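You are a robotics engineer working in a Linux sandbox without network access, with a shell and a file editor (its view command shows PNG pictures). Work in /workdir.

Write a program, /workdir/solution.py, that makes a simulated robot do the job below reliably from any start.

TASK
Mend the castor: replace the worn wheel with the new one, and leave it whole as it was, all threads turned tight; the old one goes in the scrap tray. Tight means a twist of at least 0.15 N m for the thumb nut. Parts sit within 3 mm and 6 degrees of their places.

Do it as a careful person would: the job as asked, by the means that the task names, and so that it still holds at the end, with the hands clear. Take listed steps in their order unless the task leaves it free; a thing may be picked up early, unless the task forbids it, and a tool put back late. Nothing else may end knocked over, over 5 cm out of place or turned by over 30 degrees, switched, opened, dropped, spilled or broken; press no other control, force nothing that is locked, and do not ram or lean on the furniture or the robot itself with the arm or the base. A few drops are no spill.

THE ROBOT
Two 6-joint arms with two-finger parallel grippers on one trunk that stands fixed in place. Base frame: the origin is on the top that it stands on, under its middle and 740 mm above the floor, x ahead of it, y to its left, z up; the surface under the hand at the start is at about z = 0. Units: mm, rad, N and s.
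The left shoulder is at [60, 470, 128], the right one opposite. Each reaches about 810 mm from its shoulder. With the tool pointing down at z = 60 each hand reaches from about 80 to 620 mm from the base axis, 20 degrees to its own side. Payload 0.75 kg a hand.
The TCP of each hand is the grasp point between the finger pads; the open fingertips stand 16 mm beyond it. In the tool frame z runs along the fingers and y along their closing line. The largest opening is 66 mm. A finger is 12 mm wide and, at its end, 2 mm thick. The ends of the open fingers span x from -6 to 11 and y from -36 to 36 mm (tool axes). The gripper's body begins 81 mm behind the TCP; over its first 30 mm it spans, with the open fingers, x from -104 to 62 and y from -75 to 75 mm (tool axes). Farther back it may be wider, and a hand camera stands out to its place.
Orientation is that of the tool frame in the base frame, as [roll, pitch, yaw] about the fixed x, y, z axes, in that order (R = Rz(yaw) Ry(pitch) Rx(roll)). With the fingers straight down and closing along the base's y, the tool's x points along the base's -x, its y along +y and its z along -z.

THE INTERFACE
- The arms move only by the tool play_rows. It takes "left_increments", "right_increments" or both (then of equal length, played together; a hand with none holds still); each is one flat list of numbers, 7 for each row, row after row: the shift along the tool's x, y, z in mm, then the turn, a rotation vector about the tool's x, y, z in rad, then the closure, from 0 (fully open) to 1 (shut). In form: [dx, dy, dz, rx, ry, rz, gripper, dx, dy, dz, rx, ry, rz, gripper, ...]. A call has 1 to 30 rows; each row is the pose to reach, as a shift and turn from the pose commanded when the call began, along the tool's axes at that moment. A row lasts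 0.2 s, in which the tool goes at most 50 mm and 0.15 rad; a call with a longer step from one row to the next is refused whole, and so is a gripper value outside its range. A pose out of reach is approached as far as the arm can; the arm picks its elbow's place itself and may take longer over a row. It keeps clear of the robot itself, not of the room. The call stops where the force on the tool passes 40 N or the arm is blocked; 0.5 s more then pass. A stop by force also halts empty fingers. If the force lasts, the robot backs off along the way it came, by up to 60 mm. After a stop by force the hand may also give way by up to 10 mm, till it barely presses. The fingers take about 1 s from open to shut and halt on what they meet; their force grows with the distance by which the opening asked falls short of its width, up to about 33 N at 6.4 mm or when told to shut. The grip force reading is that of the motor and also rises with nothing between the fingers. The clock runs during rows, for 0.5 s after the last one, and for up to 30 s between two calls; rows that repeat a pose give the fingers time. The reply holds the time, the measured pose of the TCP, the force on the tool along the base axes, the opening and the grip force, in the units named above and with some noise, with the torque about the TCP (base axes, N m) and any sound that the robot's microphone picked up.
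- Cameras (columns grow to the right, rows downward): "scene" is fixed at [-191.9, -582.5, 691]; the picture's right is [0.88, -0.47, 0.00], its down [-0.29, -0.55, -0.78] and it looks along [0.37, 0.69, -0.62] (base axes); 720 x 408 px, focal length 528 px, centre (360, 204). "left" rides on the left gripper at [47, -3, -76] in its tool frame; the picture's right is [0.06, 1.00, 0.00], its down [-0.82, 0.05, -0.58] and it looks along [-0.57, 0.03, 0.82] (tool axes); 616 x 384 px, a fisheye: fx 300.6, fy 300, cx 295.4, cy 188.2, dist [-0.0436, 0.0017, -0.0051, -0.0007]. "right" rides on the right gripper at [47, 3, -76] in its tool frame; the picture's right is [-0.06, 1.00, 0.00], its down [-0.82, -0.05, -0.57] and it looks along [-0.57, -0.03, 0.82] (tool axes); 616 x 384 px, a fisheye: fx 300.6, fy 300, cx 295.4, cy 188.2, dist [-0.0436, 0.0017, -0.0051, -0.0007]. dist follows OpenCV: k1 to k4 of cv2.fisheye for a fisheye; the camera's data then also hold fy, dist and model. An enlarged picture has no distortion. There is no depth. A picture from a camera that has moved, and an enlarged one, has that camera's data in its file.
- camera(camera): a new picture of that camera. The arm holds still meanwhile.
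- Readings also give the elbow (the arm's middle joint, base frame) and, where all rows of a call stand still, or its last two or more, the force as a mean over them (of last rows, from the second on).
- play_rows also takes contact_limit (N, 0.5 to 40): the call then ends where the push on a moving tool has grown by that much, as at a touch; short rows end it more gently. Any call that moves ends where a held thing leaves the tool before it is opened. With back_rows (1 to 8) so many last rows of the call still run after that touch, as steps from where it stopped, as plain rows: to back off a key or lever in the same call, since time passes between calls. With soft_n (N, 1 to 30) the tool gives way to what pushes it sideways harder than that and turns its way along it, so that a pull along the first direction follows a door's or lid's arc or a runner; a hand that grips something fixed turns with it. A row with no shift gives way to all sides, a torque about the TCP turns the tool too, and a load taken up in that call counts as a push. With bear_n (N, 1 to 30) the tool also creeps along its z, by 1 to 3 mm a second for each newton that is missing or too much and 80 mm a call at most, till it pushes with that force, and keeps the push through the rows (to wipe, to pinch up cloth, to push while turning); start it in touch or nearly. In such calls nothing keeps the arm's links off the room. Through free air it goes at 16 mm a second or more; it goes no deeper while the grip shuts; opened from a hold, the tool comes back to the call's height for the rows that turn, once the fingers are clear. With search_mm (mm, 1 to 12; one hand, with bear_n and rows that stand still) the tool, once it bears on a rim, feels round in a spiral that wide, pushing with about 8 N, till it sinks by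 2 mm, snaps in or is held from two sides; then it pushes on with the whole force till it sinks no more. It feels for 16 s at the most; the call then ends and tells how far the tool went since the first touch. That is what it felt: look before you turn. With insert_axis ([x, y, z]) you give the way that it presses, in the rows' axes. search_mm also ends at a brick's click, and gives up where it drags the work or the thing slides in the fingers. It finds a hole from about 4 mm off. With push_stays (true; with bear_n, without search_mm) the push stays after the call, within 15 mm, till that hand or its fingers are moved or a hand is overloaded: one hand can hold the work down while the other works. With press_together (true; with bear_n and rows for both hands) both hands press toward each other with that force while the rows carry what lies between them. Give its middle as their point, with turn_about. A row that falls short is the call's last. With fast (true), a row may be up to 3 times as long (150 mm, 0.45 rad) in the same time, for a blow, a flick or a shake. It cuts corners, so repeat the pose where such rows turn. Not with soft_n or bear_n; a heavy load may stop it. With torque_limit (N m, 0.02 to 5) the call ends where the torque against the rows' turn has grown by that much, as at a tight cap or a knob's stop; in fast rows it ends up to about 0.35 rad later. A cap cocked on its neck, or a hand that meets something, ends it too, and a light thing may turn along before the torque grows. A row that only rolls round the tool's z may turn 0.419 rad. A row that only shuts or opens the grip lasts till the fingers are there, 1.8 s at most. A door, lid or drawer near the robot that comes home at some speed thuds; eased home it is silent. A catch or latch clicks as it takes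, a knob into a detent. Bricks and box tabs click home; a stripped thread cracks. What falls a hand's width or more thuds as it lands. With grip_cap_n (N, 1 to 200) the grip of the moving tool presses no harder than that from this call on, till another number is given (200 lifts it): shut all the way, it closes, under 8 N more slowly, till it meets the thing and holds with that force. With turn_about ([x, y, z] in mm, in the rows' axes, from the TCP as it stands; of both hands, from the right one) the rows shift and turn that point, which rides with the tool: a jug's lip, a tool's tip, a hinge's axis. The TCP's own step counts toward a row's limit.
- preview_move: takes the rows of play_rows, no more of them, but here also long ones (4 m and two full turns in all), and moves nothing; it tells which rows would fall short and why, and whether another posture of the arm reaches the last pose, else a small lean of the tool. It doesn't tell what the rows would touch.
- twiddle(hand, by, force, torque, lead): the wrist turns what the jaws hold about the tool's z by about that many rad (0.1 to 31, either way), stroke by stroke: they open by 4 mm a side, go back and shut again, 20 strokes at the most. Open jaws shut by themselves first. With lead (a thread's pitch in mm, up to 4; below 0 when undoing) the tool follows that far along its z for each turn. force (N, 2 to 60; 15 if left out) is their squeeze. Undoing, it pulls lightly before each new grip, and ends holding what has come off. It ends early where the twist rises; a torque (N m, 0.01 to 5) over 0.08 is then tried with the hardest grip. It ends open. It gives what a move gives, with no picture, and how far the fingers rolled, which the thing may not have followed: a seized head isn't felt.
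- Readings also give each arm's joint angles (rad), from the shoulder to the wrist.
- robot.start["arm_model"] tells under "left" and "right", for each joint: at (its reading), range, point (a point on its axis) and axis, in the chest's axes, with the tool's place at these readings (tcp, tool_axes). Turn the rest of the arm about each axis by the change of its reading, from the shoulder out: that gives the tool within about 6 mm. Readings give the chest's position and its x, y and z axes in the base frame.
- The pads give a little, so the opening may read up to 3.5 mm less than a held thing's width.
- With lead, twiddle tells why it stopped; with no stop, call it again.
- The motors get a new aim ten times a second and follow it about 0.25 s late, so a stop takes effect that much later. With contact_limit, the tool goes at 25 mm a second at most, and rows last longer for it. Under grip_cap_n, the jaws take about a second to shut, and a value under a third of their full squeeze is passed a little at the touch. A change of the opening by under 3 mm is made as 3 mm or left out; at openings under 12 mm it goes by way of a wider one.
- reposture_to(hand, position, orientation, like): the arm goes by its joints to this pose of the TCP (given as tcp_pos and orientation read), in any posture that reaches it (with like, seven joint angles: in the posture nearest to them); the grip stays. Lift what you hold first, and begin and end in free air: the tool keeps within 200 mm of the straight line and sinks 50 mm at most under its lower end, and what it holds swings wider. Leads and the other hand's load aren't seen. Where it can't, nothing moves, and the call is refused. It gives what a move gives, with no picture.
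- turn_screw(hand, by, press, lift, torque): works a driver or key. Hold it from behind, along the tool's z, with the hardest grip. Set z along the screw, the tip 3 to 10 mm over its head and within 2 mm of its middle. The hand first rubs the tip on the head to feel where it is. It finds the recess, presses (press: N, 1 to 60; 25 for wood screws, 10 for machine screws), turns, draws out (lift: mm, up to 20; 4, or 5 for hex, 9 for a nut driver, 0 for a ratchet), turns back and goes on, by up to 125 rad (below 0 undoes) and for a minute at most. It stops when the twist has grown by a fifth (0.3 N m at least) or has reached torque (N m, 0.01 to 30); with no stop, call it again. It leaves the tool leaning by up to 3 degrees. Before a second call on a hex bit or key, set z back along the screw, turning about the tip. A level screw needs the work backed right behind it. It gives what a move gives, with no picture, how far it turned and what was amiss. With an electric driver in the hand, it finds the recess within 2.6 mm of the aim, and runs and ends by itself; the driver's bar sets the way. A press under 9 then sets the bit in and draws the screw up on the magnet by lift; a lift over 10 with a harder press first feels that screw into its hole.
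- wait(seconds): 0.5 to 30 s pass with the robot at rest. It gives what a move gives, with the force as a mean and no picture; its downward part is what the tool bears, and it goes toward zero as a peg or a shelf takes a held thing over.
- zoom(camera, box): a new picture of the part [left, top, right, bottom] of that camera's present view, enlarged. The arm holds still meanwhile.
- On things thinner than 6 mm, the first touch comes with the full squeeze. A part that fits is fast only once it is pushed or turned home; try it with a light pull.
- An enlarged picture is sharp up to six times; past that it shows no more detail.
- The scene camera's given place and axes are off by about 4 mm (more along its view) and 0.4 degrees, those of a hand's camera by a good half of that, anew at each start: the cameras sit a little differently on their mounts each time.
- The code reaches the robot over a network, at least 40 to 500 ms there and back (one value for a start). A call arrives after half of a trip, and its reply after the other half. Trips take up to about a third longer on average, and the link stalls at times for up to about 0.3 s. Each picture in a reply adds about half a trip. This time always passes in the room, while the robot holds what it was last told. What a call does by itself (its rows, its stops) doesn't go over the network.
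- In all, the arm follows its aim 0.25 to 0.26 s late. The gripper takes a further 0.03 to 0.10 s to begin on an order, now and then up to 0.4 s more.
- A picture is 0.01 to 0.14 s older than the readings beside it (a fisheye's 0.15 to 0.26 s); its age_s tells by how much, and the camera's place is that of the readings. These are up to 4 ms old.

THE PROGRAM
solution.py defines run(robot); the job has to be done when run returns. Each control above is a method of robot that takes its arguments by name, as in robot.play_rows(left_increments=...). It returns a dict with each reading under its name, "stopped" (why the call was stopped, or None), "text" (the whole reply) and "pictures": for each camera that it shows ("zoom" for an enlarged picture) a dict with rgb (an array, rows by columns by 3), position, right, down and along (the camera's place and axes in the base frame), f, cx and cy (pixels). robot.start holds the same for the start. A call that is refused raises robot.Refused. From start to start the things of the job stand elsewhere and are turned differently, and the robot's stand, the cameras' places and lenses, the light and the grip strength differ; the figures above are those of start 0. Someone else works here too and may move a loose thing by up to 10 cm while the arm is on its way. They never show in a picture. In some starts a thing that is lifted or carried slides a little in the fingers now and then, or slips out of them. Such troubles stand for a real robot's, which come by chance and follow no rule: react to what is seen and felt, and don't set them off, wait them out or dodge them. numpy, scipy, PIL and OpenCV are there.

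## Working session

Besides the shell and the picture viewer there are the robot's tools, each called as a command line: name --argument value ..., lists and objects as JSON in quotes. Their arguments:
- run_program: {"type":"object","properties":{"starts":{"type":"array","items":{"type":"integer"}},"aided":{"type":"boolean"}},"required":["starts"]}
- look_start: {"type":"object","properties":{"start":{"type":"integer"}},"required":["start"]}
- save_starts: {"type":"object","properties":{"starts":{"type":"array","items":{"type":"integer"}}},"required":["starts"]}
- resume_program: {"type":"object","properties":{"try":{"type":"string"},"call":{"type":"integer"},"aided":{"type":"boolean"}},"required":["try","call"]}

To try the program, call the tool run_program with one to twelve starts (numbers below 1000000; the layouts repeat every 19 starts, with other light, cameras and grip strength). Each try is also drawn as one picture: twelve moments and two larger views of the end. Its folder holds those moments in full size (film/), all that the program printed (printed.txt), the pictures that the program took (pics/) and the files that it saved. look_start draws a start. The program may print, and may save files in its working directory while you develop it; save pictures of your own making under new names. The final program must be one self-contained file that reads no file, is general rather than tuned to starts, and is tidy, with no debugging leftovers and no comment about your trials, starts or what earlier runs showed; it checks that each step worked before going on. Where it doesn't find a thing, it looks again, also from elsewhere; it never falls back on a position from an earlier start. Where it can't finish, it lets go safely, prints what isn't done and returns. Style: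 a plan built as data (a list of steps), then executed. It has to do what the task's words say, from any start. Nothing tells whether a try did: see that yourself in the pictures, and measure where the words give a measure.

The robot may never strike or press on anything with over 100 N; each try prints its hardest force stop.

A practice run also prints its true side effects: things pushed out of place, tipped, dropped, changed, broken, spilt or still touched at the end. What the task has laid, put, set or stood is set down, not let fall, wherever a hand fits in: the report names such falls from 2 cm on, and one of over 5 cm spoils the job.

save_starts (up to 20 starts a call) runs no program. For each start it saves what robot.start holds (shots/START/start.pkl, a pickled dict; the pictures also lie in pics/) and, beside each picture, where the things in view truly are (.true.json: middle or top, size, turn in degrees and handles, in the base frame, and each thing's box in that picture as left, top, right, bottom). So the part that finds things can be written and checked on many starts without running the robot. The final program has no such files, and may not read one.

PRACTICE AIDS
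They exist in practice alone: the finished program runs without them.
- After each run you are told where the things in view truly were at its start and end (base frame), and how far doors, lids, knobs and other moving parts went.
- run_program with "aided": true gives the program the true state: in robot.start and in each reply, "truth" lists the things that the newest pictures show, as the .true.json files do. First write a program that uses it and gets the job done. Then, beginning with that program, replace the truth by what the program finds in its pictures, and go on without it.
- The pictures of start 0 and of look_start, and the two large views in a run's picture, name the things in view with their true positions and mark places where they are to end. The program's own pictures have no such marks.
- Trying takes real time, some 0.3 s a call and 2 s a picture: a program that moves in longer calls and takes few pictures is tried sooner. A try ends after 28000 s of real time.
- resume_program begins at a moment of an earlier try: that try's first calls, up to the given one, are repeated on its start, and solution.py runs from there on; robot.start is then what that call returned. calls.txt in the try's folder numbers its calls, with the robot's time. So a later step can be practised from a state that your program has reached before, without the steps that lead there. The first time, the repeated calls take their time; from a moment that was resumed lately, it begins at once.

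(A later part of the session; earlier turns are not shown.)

View /workdir/runs/059_start629/film.png

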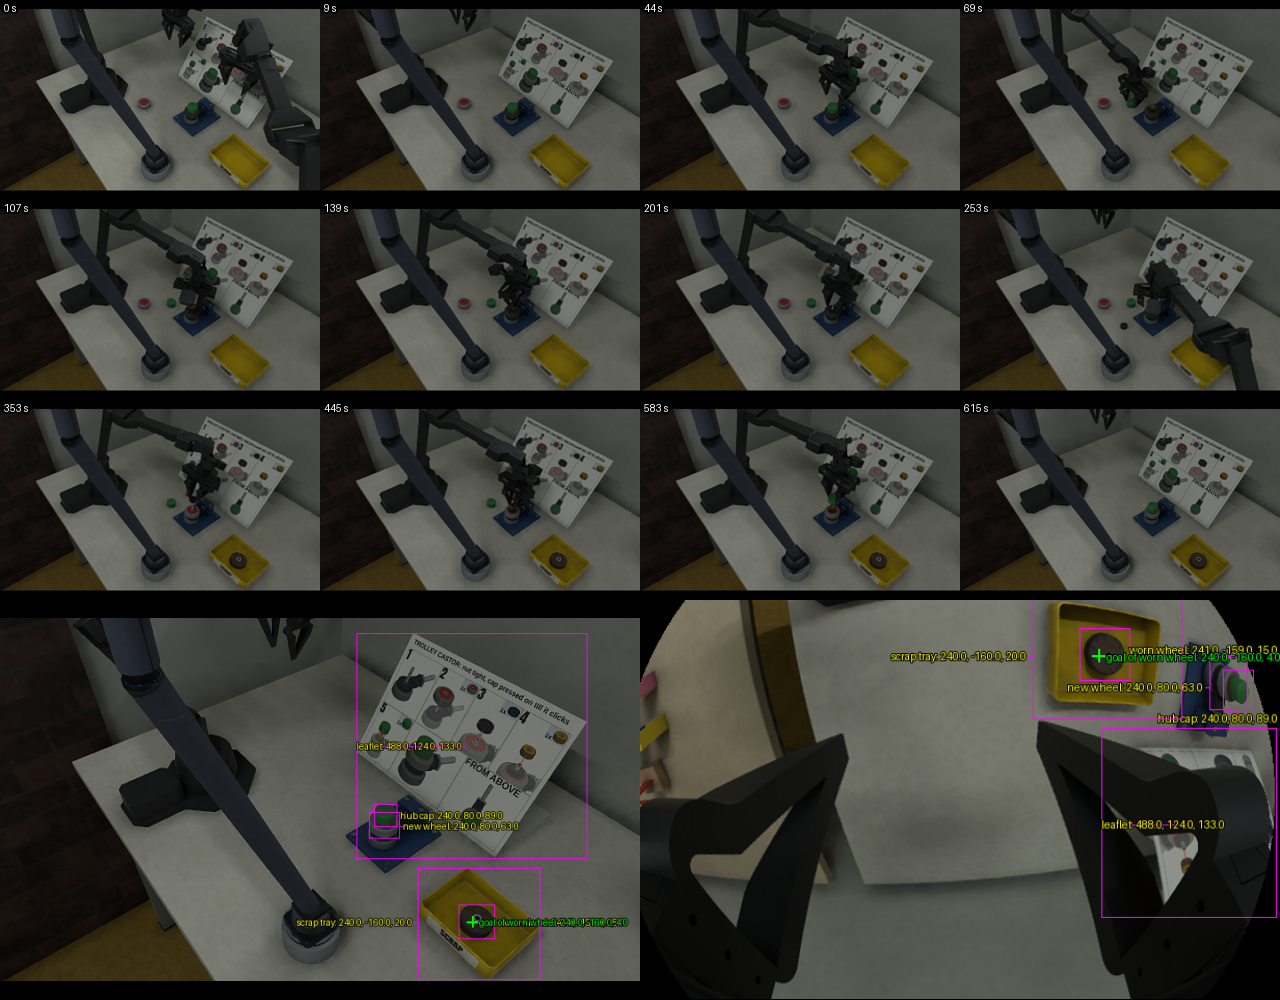

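run_program --starts '[634,635,636,637,638,639,640,641,642,643,644,645]'

```text
start 634: the program ran to its end; ended at 952 s after 408 calls; force stops 0; side effects: none; picture: runs/060_start634/film.png
truly, at the start (base frame, mm): new wheel middle [31.0, 116.0, 11.0], turned -52.0 degrees; hub cap middle [140.0, 30.0, 87.0], turned -90.0 degrees; worn wheel middle [140.0, 30.0, 63.0], turned -90.0 degrees; scrap tray top [140.0, -210.0, 4.0], turned -90.0 degrees; leaflet middle [383.0, 57.0, 133.0], turned -83.0 degrees; scrap tray middle [140.0, -210.0, 20.0], turned -90.0 degrees
truly, at the end (base frame, mm): new wheel middle [140.0, 30.0, 63.0], turned -86.0 degrees; hub cap middle [140.0, 30.0, 87.0], turned -90.0 degrees; worn wheel middle [139.0, -208.0, 15.0], turned -90.0 degrees; scrap tray top [140.0, -210.0, 4.0], turned -90.0 degrees; scrap tray middle [140.0, -210.0, 20.0], turned -90.0 degrees; leaflet middle [383.0, 57.0, 133.0], turned -83.0 degrees
Done: find the things
Done: see just where the scrap tray stands
Done: take off the cap
Done: undo the thumb nut
Done: lay the thumb nut aside
Done: take off the spacer
Done: put the worn wheel in the scrap tray
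Done: fit the new wheel
Done: fit the spacer
Done: put the thumb nut on the axle
The thumb nut has taken a twist of 0.36 N m
Done: turn the thumb nut tight
Done: put the cap on
Done: press the cap home
Done: take the hands clear

start 635: the program ran to its end; ended at 582 s after 347 calls; force stops 0; side effects: none; picture: runs/060_start635/film.png
truly, at the start (base frame, mm): new wheel middle [256.0, 67.0, 11.0], turned 143.0 degrees; hub cap middle [290.0, -120.0, 87.0], turned -90.0 degrees; worn wheel middle [290.0, -120.0, 63.0], turned -90.0 degrees; scrap tray top [290.0, -360.0, 4.0], turned -90.0 degrees; scrap tray middle [290.0, -360.0, 20.0], turned -90.0 degrees; leaflet middle [568.0, -109.0, 133.0], turned -86.0 degrees
truly, at the end (base frame, mm): new wheel middle [290.0, -119.0, 63.0], turned -140.0 degrees; hub cap middle [290.0, -120.0, 87.0], turned -60.0 degrees; worn wheel middle [292.0, -360.0, 15.0], turned -88.0 degrees; scrap tray top [290.0, -360.0, 4.0], turned -90.0 degrees; scrap tray middle [290.0, -360.0, 20.0], turned -90.0 degrees
Done: find the things
Done: see just where the scrap tray stands
Done: take off the cap
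Done: undo the thumb nut
Done: lay the thumb nut aside
Done: take off the spacer
Done: put the worn wheel in the scrap tray
Done: fit the new wheel
Done: fit the spacer
Done: put the thumb nut on the axle
The thumb nut has taken a twist of 0.30 N m
Done: turn the thumb nut tight
Done: put the cap on
Done: press the cap home
Done: take the hands clear

start 636: the program ran to its end; ended at 922 s after 411 calls; force stops 0; side effects: none; picture: runs/060_start636/film.png
truly, at the start (base frame, mm): new wheel middle [128.0, 192.0, 11.0], turned 171.0 degrees; hub cap middle [140.0, -20.0, 87.0], turned -90.0 degrees; worn wheel middle [140.0, -20.0, 63.0], turned -90.0 degrees; scrap tray top [140.0, -260.0, 4.0], turned -90.0 degrees; leaflet middle [388.0, -58.0, 133.0], turned -83.0 degrees; scrap tray middle [140.0, -260.0, 20.0], turned -90.0 degrees
truly, at the end (base frame, mm): new wheel middle [140.0, -20.0, 63.0], turned 171.0 degrees; hub cap middle [140.0, -20.0, 89.0], turned -99.0 degrees; worn wheel middle [142.0, -262.0, 15.0], turned -91.0 degrees; scrap tray top [140.0, -260.0, 4.0], turned -90.0 degrees; scrap tray middle [140.0, -260.0, 20.0], turned -90.0 degrees; leaflet middle [388.0, -58.0, 133.0], turned -83.0 degrees
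Done: find the things
Done: see just where the scrap tray stands
Done: take off the cap
Done: undo the thumb nut
Done: lay the thumb nut aside
Done: take off the spacer
Done: put the worn wheel in the scrap tray
Done: fit the new wheel
Done: fit the spacer
Done: put the thumb nut on the axle
The thumb nut has taken a twist of 0.55 N m
Done: turn the thumb nut tight
Done: put the cap on
Done: press the cap home
Done: take the hands clear

start 637: the program ran to its end; ended at 750 s after 361 calls; force stops 0; side effects: none; picture: runs/060_start637/film.png
truly, at the start (base frame, mm): new wheel middle [196.0, 232.0, 11.0], turned -168.0 degrees; hub cap middle [240.0, -20.0, 87.0], turned -90.0 degrees; worn wheel middle [240.0, -20.0, 63.0], turned -90.0 degrees; scrap tray top [240.0, -260.0, 4.0], turned -90.0 degrees; scrap tray middle [240.0, -260.0, 20.0], turned -90.0 degrees; leaflet middle [561.0, -37.0, 133.0], turned -92.0 degrees
truly, at the end (base frame, mm): new wheel middle [240.0, -20.0, 63.0], turned -168.0 degrees; hub cap middle [240.0, -20.0, 87.0], turned -73.0 degrees; worn wheel middle [244.0, -262.0, 15.0], turned -90.0 degrees; scrap tray top [240.0, -260.0, 4.0], turned -90.0 degrees; scrap tray middle [240.0, -260.0, 20.0], turned -90.0 degrees
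Done: find the things
Done: see just where the scrap tray stands
Done: take off the cap
Done: undo the thumb nut
Done: lay the thumb nut aside
Done: take off the spacer
Done: put the worn wheel in the scrap tray
Setback (fit the new wheel): the new wheel is not where it was expected
Done: fit the new wheel
Done: fit the spacer
Done: put the thumb nut on the axle
The thumb nut has taken a twist of 0.36 N m
Done: turn the thumb nut tight
Done: put the cap on
Done: press the cap home
Done: take the hands clear

start 638: the program ran to its end; ended at 726 s after 349 calls; force stops 0; side effects: none; picture: runs/060_start638/film.png
truly, at the start (base frame, mm): new wheel middle [193.0, 264.0, 11.0], turned 133.0 degrees; hub cap middle [190.0, -20.0, 87.0], turned -90.0 degrees; worn wheel middle [190.0, -20.0, 63.0], turned -90.0 degrees; scrap tray top [190.0, -260.0, 4.0], turned -90.0 degrees; leaflet middle [459.0, 33.0, 133.0], turned -94.0 degrees; scrap tray middle [190.0, -260.0, 20.0], turned -90.0 degrees
truly, at the end (base frame, mm): new wheel middle [190.0, -20.0, 63.0], turned 132.0 degrees; hub cap middle [190.0, -20.0, 89.0], turned -90.0 degrees; worn wheel middle [191.0, -259.0, 15.0], turned -90.0 degrees; scrap tray top [190.0, -260.0, 4.0], turned -90.0 degrees; scrap tray middle [190.0, -260.0, 20.0], turned -90.0 degrees
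Done: find the things
Done: see just where the scrap tray stands
Done: take off the cap
Done: undo the thumb nut
Done: lay the thumb nut aside
Done: take off the spacer
Done: put the worn wheel in the scrap tray
Done: fit the new wheel
Done: fit the spacer
Done: put the thumb nut on the axle
The thumb nut has taken a twist of 0.39 N m
Done: turn the thumb nut tight
Done: put the cap on
Done: press the cap home
Done: take the hands clear

start 639: the program ran to its end; ended at 739 s after 381 calls; force stops 0; side effects: none; picture: runs/060_start639/film.png
truly, at the start (base frame, mm): new wheel middle [324.0, 258.0, 11.0], turned 136.0 degrees; hub cap middle [290.0, 30.0, 87.0], turned -90.0 degrees; worn wheel middle [290.0, 30.0, 63.0], turned -90.0 degrees; scrap tray top [290.0, -210.0, 4.0], turned -90.0 degrees; scrap tray middle [290.0, -210.0, 20.0], turned -90.0 degrees; leaflet middle [519.0, 116.0, 133.0], turned -86.0 degrees
truly, at the end (base frame, mm): new wheel middle [290.0, 30.0, 63.0], turned 136.0 degrees; hub cap middle [290.0, 30.0, 89.0], turned 76.0 degrees; worn wheel middle [290.0, -210.0, 15.0], turned 74.0 degrees; scrap tray top [290.0, -210.0, 4.0], turned -90.0 degrees; scrap tray middle [290.0, -210.0, 20.0], turned -90.0 degrees
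Done: find the things
Done: see just where the scrap tray stands
Done: take off the cap
Done: undo the thumb nut
Done: lay the thumb nut aside
Done: take off the spacer
Done: put the worn wheel in the scrap tray
Done: fit the new wheel
Done: fit the spacer
Done: put the thumb nut on the axle
The thumb nut has taken a twist of 0.37 N m
Done: turn the thumb nut tight
Setback (put the cap on): the cap is not where it was expected
Done: put the cap on
Done: press the cap home
Done: take the hands clear

start 640: the program ran to its end; ended at 633 s after 339 calls; force stops 0; side effects: none; picture: runs/060_start640/film.png
truly, at the start (base frame, mm): new wheel middle [230.0, 228.0, 11.0], turned -11.0 degrees; hub cap middle [190.0, 80.0, 87.0], turned -90.0 degrees; worn wheel middle [190.0, 80.0, 63.0], turned -90.0 degrees; scrap tray top [190.0, -160.0, 4.0], turned -90.0 degrees; leaflet middle [435.0, 183.0, 133.0], turned -75.0 degrees; scrap tray middle [190.0, -160.0, 20.0], turned -90.0 degrees
truly, at the end (base frame, mm): new wheel middle [190.0, 80.0, 63.0], turned -11.0 degrees; hub cap middle [190.0, 80.0, 87.0], turned 175.0 degrees; worn wheel middle [191.0, -159.0, 15.0], turned -53.0 degrees; scrap tray top [190.0, -160.0, 4.0], turned -90.0 degrees; leaflet middle [435.0, 183.0, 133.0], turned -75.0 degrees; scrap tray middle [190.0, -160.0, 20.0], turned -90.0 degrees
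Done: find the things
Done: see just where the scrap tray stands
Done: take off the cap
Done: undo the thumb nut
Done: lay the thumb nut aside
Done: take off the spacer
Done: put the worn wheel in the scrap tray
Done: fit the new wheel
Done: fit the spacer
Done: put the thumb nut on the axle
The thumb nut has taken a twist of 0.33 N m
Done: turn the thumb nut tight
Done: put the cap on
Done: press the cap home
Done: take the hands clear

start 641: the program ran to its end; ended at 628 s after 363 calls; force stops 0; side effects: none; picture: runs/060_start641/film.png
truly, at the start (base frame, mm): new wheel middle [278.0, -69.0, 11.0], turned -64.0 degrees; hub cap middle [240.0, 30.0, 87.0], turned -90.0 degrees; worn wheel middle [240.0, 30.0, 63.0], turned -90.0 degrees; scrap tray top [240.0, -210.0, 4.0], turned -90.0 degrees; leaflet middle [527.0, -64.0, 133.0], turned -99.0 degrees; scrap tray middle [240.0, -210.0, 20.0], turned -90.0 degrees
truly, at the end (base frame, mm): new wheel middle [240.0, 30.0, 63.0], turned -12.0 degrees; hub cap middle [240.0, 30.0, 87.0], turned -89.0 degrees; worn wheel middle [242.0, -211.0, 15.0], turned -90.0 degrees; scrap tray top [240.0, -210.0, 4.0], turned -90.0 degrees; scrap tray middle [240.0, -210.0, 20.0], turned -90.0 degrees
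Done: find the things
Done: see just where the scrap tray stands
Done: take off the cap
Done: undo the thumb nut
Done: lay the thumb nut aside
Done: take off the spacer
Done: put the worn wheel in the scrap tray
Done: fit the new wheel
Done: fit the spacer
Setback (put the thumb nut on the axle): the thumb nut is not in view
Done: put the thumb nut on the axle
The thumb nut has taken a twist of 0.36 N m
Done: turn the thumb nut tight
Done: put the cap on
Done: press the cap home
Done: take the hands clear

start 642: the program ran to its end; ended at 657 s after 341 calls; force stops 0; side effects: none; picture: runs/060_start642/film.png
truly, at the start (base frame, mm): new wheel middle [364.0, 126.0, 11.0], turned 131.0 degrees; hub cap middle [240.0, -20.0, 87.0], turned -90.0 degrees; worn wheel middle [240.0, -20.0, 63.0], turned -90.0 degrees; scrap tray top [240.0, -260.0, 4.0], turned -90.0 degrees; scrap tray middle [240.0, -260.0, 20.0], turned -90.0 degrees; leaflet middle [551.0, -58.0, 133.0], turned -94.0 degrees
truly, at the end (base frame, mm): new wheel middle [240.0, -21.0, 63.0], turned 131.0 degrees; hub cap middle [240.0, -20.0, 89.0], turned -91.0 degrees; worn wheel middle [239.0, -258.0, 15.0], turned -90.0 degrees; scrap tray top [240.0, -260.0, 4.0], turned -90.0 degrees; scrap tray middle [240.0, -260.0, 20.0], turned -90.0 degrees
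Done: find the things
Done: see just where the scrap tray stands
Done: take off the cap
Done: undo the thumb nut
Done: lay the thumb nut aside
Done: take off the spacer
Done: put the worn wheel in the scrap tray
Done: fit the new wheel
Done: fit the spacer
Setback (put the thumb nut on the axle): the thumb nut is not where it was expected
Done: put the thumb nut on the axle
The thumb nut has taken a twist of 0.33 N m
Done: turn the thumb nut tight
Done: put the cap on
Done: press the cap home
Done: take the hands clear

start 643: the program ran to its end; ended at 941 s after 467 calls; force stops 0; side effects: none; picture: runs/060_start643/film.png
truly, at the start (base frame, mm): new wheel middle [230.0, 224.0, 11.0], turned 57.0 degrees; hub cap middle [140.0, 30.0, 87.0], turned -90.0 degrees; worn wheel middle [140.0, 30.0, 63.0], turned -90.0 degrees; scrap tray top [140.0, -210.0, 4.0], turned -90.0 degrees; leaflet middle [448.0, -3.0, 133.0], turned -93.0 degrees; scrap tray middle [140.0, -210.0, 20.0], turned -90.0 degrees
truly, at the end (base frame, mm): new wheel middle [140.0, 30.0, 63.0], turned 57.0 degrees; hub cap middle [140.0, 30.0, 87.0], turned -75.0 degrees; worn wheel middle [139.0, -210.0, 15.0], turned -75.0 degrees; scrap tray top [140.0, -210.0, 4.0], turned -90.0 degrees; scrap tray middle [140.0, -210.0, 20.0], turned -90.0 degrees
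Done: find the things
Done: see just where the scrap tray stands
Done: take off the cap
Done: undo the thumb nut
Done: lay the thumb nut aside
Done: take off the spacer
Done: put the worn wheel in the scrap tray
Done: fit the new wheel
Done: fit the spacer
Done: put the thumb nut on the axle
The thumb nut has taken a twist of 0.39 N m
Done: turn the thumb nut tight
Done: put the cap on
Done: press the cap home
Done: take the hands clear

start 644: the program ran to its end; ended at 608 s after 304 calls; force stops 0; side effects: none; picture: runs/060_start644/film.png
truly, at the start (base frame, mm): new wheel middle [194.0, 10.0, 11.0], turned 54.0 degrees; hub cap middle [290.0, -70.0, 87.0], turned -90.0 degrees; worn wheel middle [290.0, -70.0, 63.0], turned -90.0 degrees; scrap tray top [290.0, -310.0, 4.0], turned -90.0 degrees; scrap tray middle [290.0, -310.0, 20.0], turned -90.0 degrees; leaflet middle [568.0, -113.0, 133.0], turned -77.0 degrees
truly, at the end (base frame, mm): new wheel middle [290.0, -70.0, 63.0], turned 45.0 degrees; hub cap middle [290.0, -70.0, 89.0], turned -80.0 degrees; worn wheel middle [292.0, -310.0, 15.0], turned -90.0 degrees; scrap tray top [290.0, -310.0, 4.0], turned -90.0 degrees; scrap tray middle [290.0, -310.0, 20.0], turned -90.0 degrees
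Done: find the things
Done: see just where the scrap tray stands
Done: take off the cap
Done: undo the thumb nut
Done: lay the thumb nut aside
Done: take off the spacer
Done: put the worn wheel in the scrap tray
Done: fit the new wheel
Done: fit the spacer
Done: put the thumb nut on the axle
The thumb nut has taken a twist of 0.35 N m
Done: turn the thumb nut tight
Done: put the cap on
Done: press the cap home
Done: take the hands clear

start 645: the program ran to its end; ended at 647 s after 339 calls; force stops 0; side effects: none; picture: runs/060_start645/film.png
truly, at the start (base frame, mm): new wheel middle [293.0, 73.0, 11.0], turned -154.0 degrees; hub cap middle [240.0, -70.0, 87.0], turned -90.0 degrees; worn wheel middle [240.0, -70.0, 63.0], turned -90.0 degrees; scrap tray top [240.0, -310.0, 4.0], turned -90.0 degrees; leaflet middle [516.0, -105.0, 133.0], turned -79.0 degrees; scrap tray middle [240.0, -310.0, 20.0], turned -90.0 degrees
truly, at the end (base frame, mm): new wheel middle [240.0, -70.0, 63.0], turned 1.0 degrees; hub cap middle [240.0, -70.0, 87.0], turned -79.0 degrees; worn wheel middle [240.0, -309.0, 15.0], turned -90.0 degrees; scrap tray top [240.0, -310.0, 4.0], turned -90.0 degrees; scrap tray middle [240.0, -310.0, 20.0], turned -90.0 degrees
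Done: find the things
Done: see just where the scrap tray stands
Done: take off the cap
Done: undo the thumb nut
Done: lay the thumb nut aside
Done: take off the spacer
Done: put the worn wheel in the scrap tray
Done: fit the new wheel
Done: fit the spacer
Done: put the thumb nut on the axle
The thumb nut has taken a twist of 0.34 N m
Done: turn the thumb nut tight
Done: put the cap on
Done: press the cap home
Done: take the hands clear
```

```bash
cd /workdir && for s in 607 612 617 620 516 614; do echo "== $s"; sed -n '/===== put the cap on/,$p' runs/058_start$s/log.txt | grep -E "heard|press_cap.*n[0-9]|fit cap|^[0-9]+ [0-9]+s [lr] n" | tail -7 | cut -c1-170; done; echo; md5sum solution.py dev/clean_v7.py; grep -nE "truth|open\(['\"]|pickle|imwrite|[Tt]rial|layout|start [0-9]" solution.py; awk 'length>120' solution.py | wc -l; python3 -m pyflakes solution.py 2>&1 | head -3; grep -c "" solution.py; grep -ho "twist of [0-9.]*" runs/059_start*/printed.txt runs/060_start*/printed.txt | sort | sed -n '1p;$p'; grep -h Setback runs/059_start*/printed.txt runs/060_start*/printed.txt
```

```text
== 607
     fit cap from [  0.7  -0.7 122.1] to [  0.7  -0.8 122.9] tilt -0.6 sup 0.99 []
     fit cap from [  1.2   0.3 106.9] to [  1.    0.3 106.6] tilt -0.8 sup 0.97 []
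     fit cap from [-0.9 -0.4 84.2] to [-0.9 -0.3 84.8] tilt 0.0 sup 0.98 []
     fit cap from [-0.1 -0.1 76.5] to [-0.1 -0.1 75.8] tilt -0.2 sup 0.99 []
333 664s r let_go.open n1 [-1.3 -0.8 87. ] y-0.00 t0.4 F[-3 -4  0] T-0.01 w55.1 |heard: snap
     fit cap from [ 0.  0. 75.] to [-0.  -0.3 76. ] tilt -1.2 sup 1.00 []
     fit cap from [ 0.  0. 75.] to [-0.  -0.3 76. ] tilt -1.2 sup 1.00 []
== 612
     fit cap from [  0.7  -0.1 124. ] to [  1.3  -1.  124. ] tilt -0.1 sup 1.00 []
     fit cap from [  0.5  -1.3 107. ] to [  0.1  -1.  107.6] tilt -0.1 sup 1.00 []
     fit cap from [ 0.2  1.5 85.7] to [ 0.1  0.9 85.5] tilt 0.4 sup 1.00 []
     fit cap from [-0.2 -0.1 75.9] to [-0.   0.3 75.7] tilt 0.0 sup 0.99 []
385 702s l let_go.open n1 [-0.2  1.1 84.5] y-0.01 t0.3 F[-1  4  0] T-0.03 w54.8 |heard: snap
     fit cap from [ 0.  0. 75.] to [ 0.   0.2 75.9] tilt 0.2 sup 1.00 []
     fit cap from [ 0.  0. 75.] to [ 0.   0.2 75.9] tilt -0.1 sup 1.00 []
== 617
     fit cap from [ -2.2   0.1 123.3] to [ -3.4   0.6 123.5] tilt -0.1 sup 0.99 []
     fit cap from [  0.4  -1.4 105.1] to [  0.4  -1.5 104.9] tilt 0.4 sup 1.00 []
     fit cap from [ 0.1 -0.2 84.9] to [-0.3 -0.5 85.3] tilt 0.1 sup 1.00 []
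     fit cap from [-0.1  0.2 75.3] to [ 0.3  0.2 75.5] tilt 0.1 sup 1.00 []
393 840s r let_go.open n1 [ 1.6 -0.1 85. ] y-0.15 t8.6 F[0 0 0] T-0.01 w55.4 |heard: snap
     fit cap from [ 0.  0. 75.] to [ 0.4  0.1 76. ] tilt -1.3 sup 1.00 []
     fit cap from [ 0.  0. 75.] to [ 0.3  0.1 75.9] tilt -0.3 sup 1.00 []
== 620
     fit cap from [  1.3   0.8 122.6] to [  1.2   0.9 123. ] tilt -0.2 sup 1.00 []
     fit cap from [  0.1   0.4 105.9] to [ -0.    0.4 105.9] tilt 0.1 sup 1.00 []
     fit cap from [-0.1  0.2 86. ] to [-0.2  0.3 86.1] tilt 0.1 sup 0.98 []
     fit cap from [ 0.1 -0.4 76.3] to [ 0.2 -0.4 75.9] tilt -0.3 sup 0.99 []
339 589s l let_go.open n1 [-0.8 -0.3 86.4] y-0.00 t0.3 F[-2  3  0] T0.04 w54.7 |heard: snap
     fit cap from [ 0.  0. 75.] to [ 0.4 -0.2 76. ] tilt 0.6 sup 1.00 []
     fit cap from [ 0.  0. 75.] to [ 0.4 -0.2 75.9] tilt -0.4 sup 1.00 []
== 516
     fit cap from [ -0.5   0.8 124.9] to [ -0.6   0.7 125.1] tilt 0.0 sup 0.97 []
     fit cap from [  0.4   0.5 106.5] to [  0.2   0.3 106.4] tilt -0.6 sup 0.98 []
     fit cap from [-0.5 -0.3 84.8] to [-0.4  0.  85. ] tilt -0.2 sup 0.99 []
     fit cap from [ 0.4  0.3 75.5] to [ 0.3  0.3 75.5] tilt -0.4 sup 0.98 []
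     fit cap from [ 0.  0. 75.] to [ 0.3  0.2 75.8] tilt -0.7 sup 1.00 []
358 636s r  n2 [  1.    0.4 103.6] y0.00 t0.6 F[ 0  0 16] T-0.00 w14.0 |heard: snap
     fit cap from [ 0.  0. 75.] to [ 0.   0.1 74.7] tilt 0.6 sup 1.00 []
== 614
     fit cap from [ -3.6  -0.1 122.3] to [ -2.9   0.1 122.3] tilt -0.1 sup 1.00 []
     fit cap from [  0.6   0.4 106.5] to [  0.5   0.2 106.6] tilt 1.1 sup 1.00 []
     fit cap from [-0.9  0.2 85.3] to [-0.8  0.1 85.4] tilt -0.1 sup 1.00 []
     fit cap from [ 0.5 -0.6 75.7] to [ 0.5 -0.5 75.3] tilt 0.6 sup 1.00 []
     fit cap from [ 0.  0. 75.] to [-0.3  0.1 75.9] tilt 0.8 sup 0.99 []
422 894s l  n2 [  1.6   0.3 103.3] y0.01 t8.4 F[ 0  1 16] T0.05 w13.6 |heard: snap
     fit cap from [ 0.  0. 75.] to [ 0.1  0.  74.6] tilt -0.3 sup 1.00 []

640f864ca19af307a484acefd546ddb7  solution.py
640f864ca19af307a484acefd546ddb7  dev/clean_v7.py
0
python3.13: No module named pyflakes
1685
twist of 0.30
twist of 0.55
Setback (put the worn wheel in the scrap tray): the worn wheel is no longer in the fingers
Setback (put the worn wheel in the scrap tray): the worn wheel is no longer in the fingers
Setback (put the thumb nut on the axle): the thumb nut is no longer in the fingers
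Setback (fit the new wheel): the new wheel is not where it was expected
Setback (put the cap on): the cap is not where it was expected
Setback (put the thumb nut on the axle): the thumb nut is not in view
Setback (put the thumb nut on the axle): the thumb nut is not where it was expected
```

View /workdir/runs/060_start639/film.png

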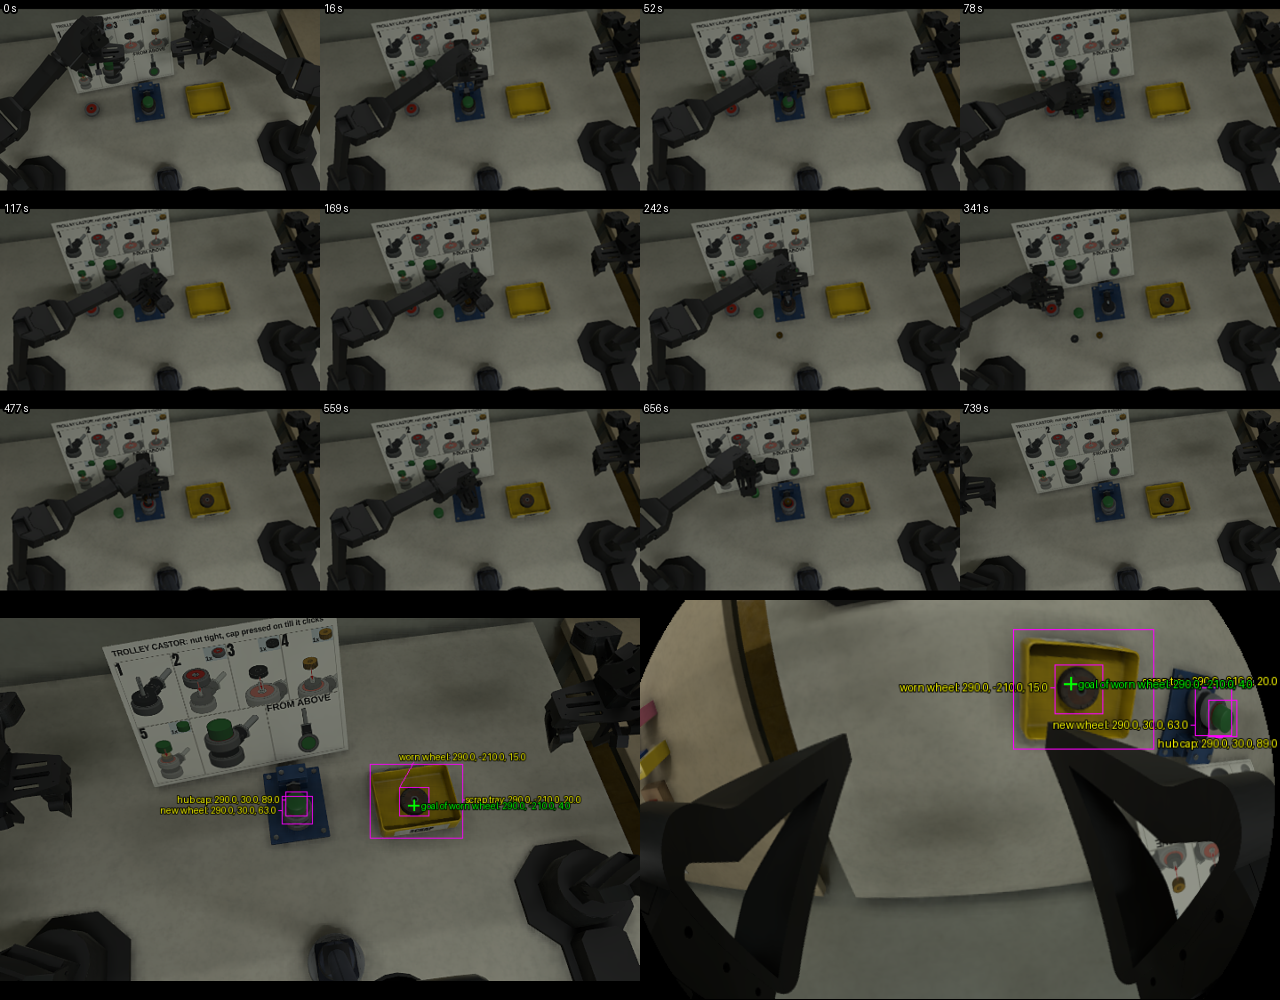

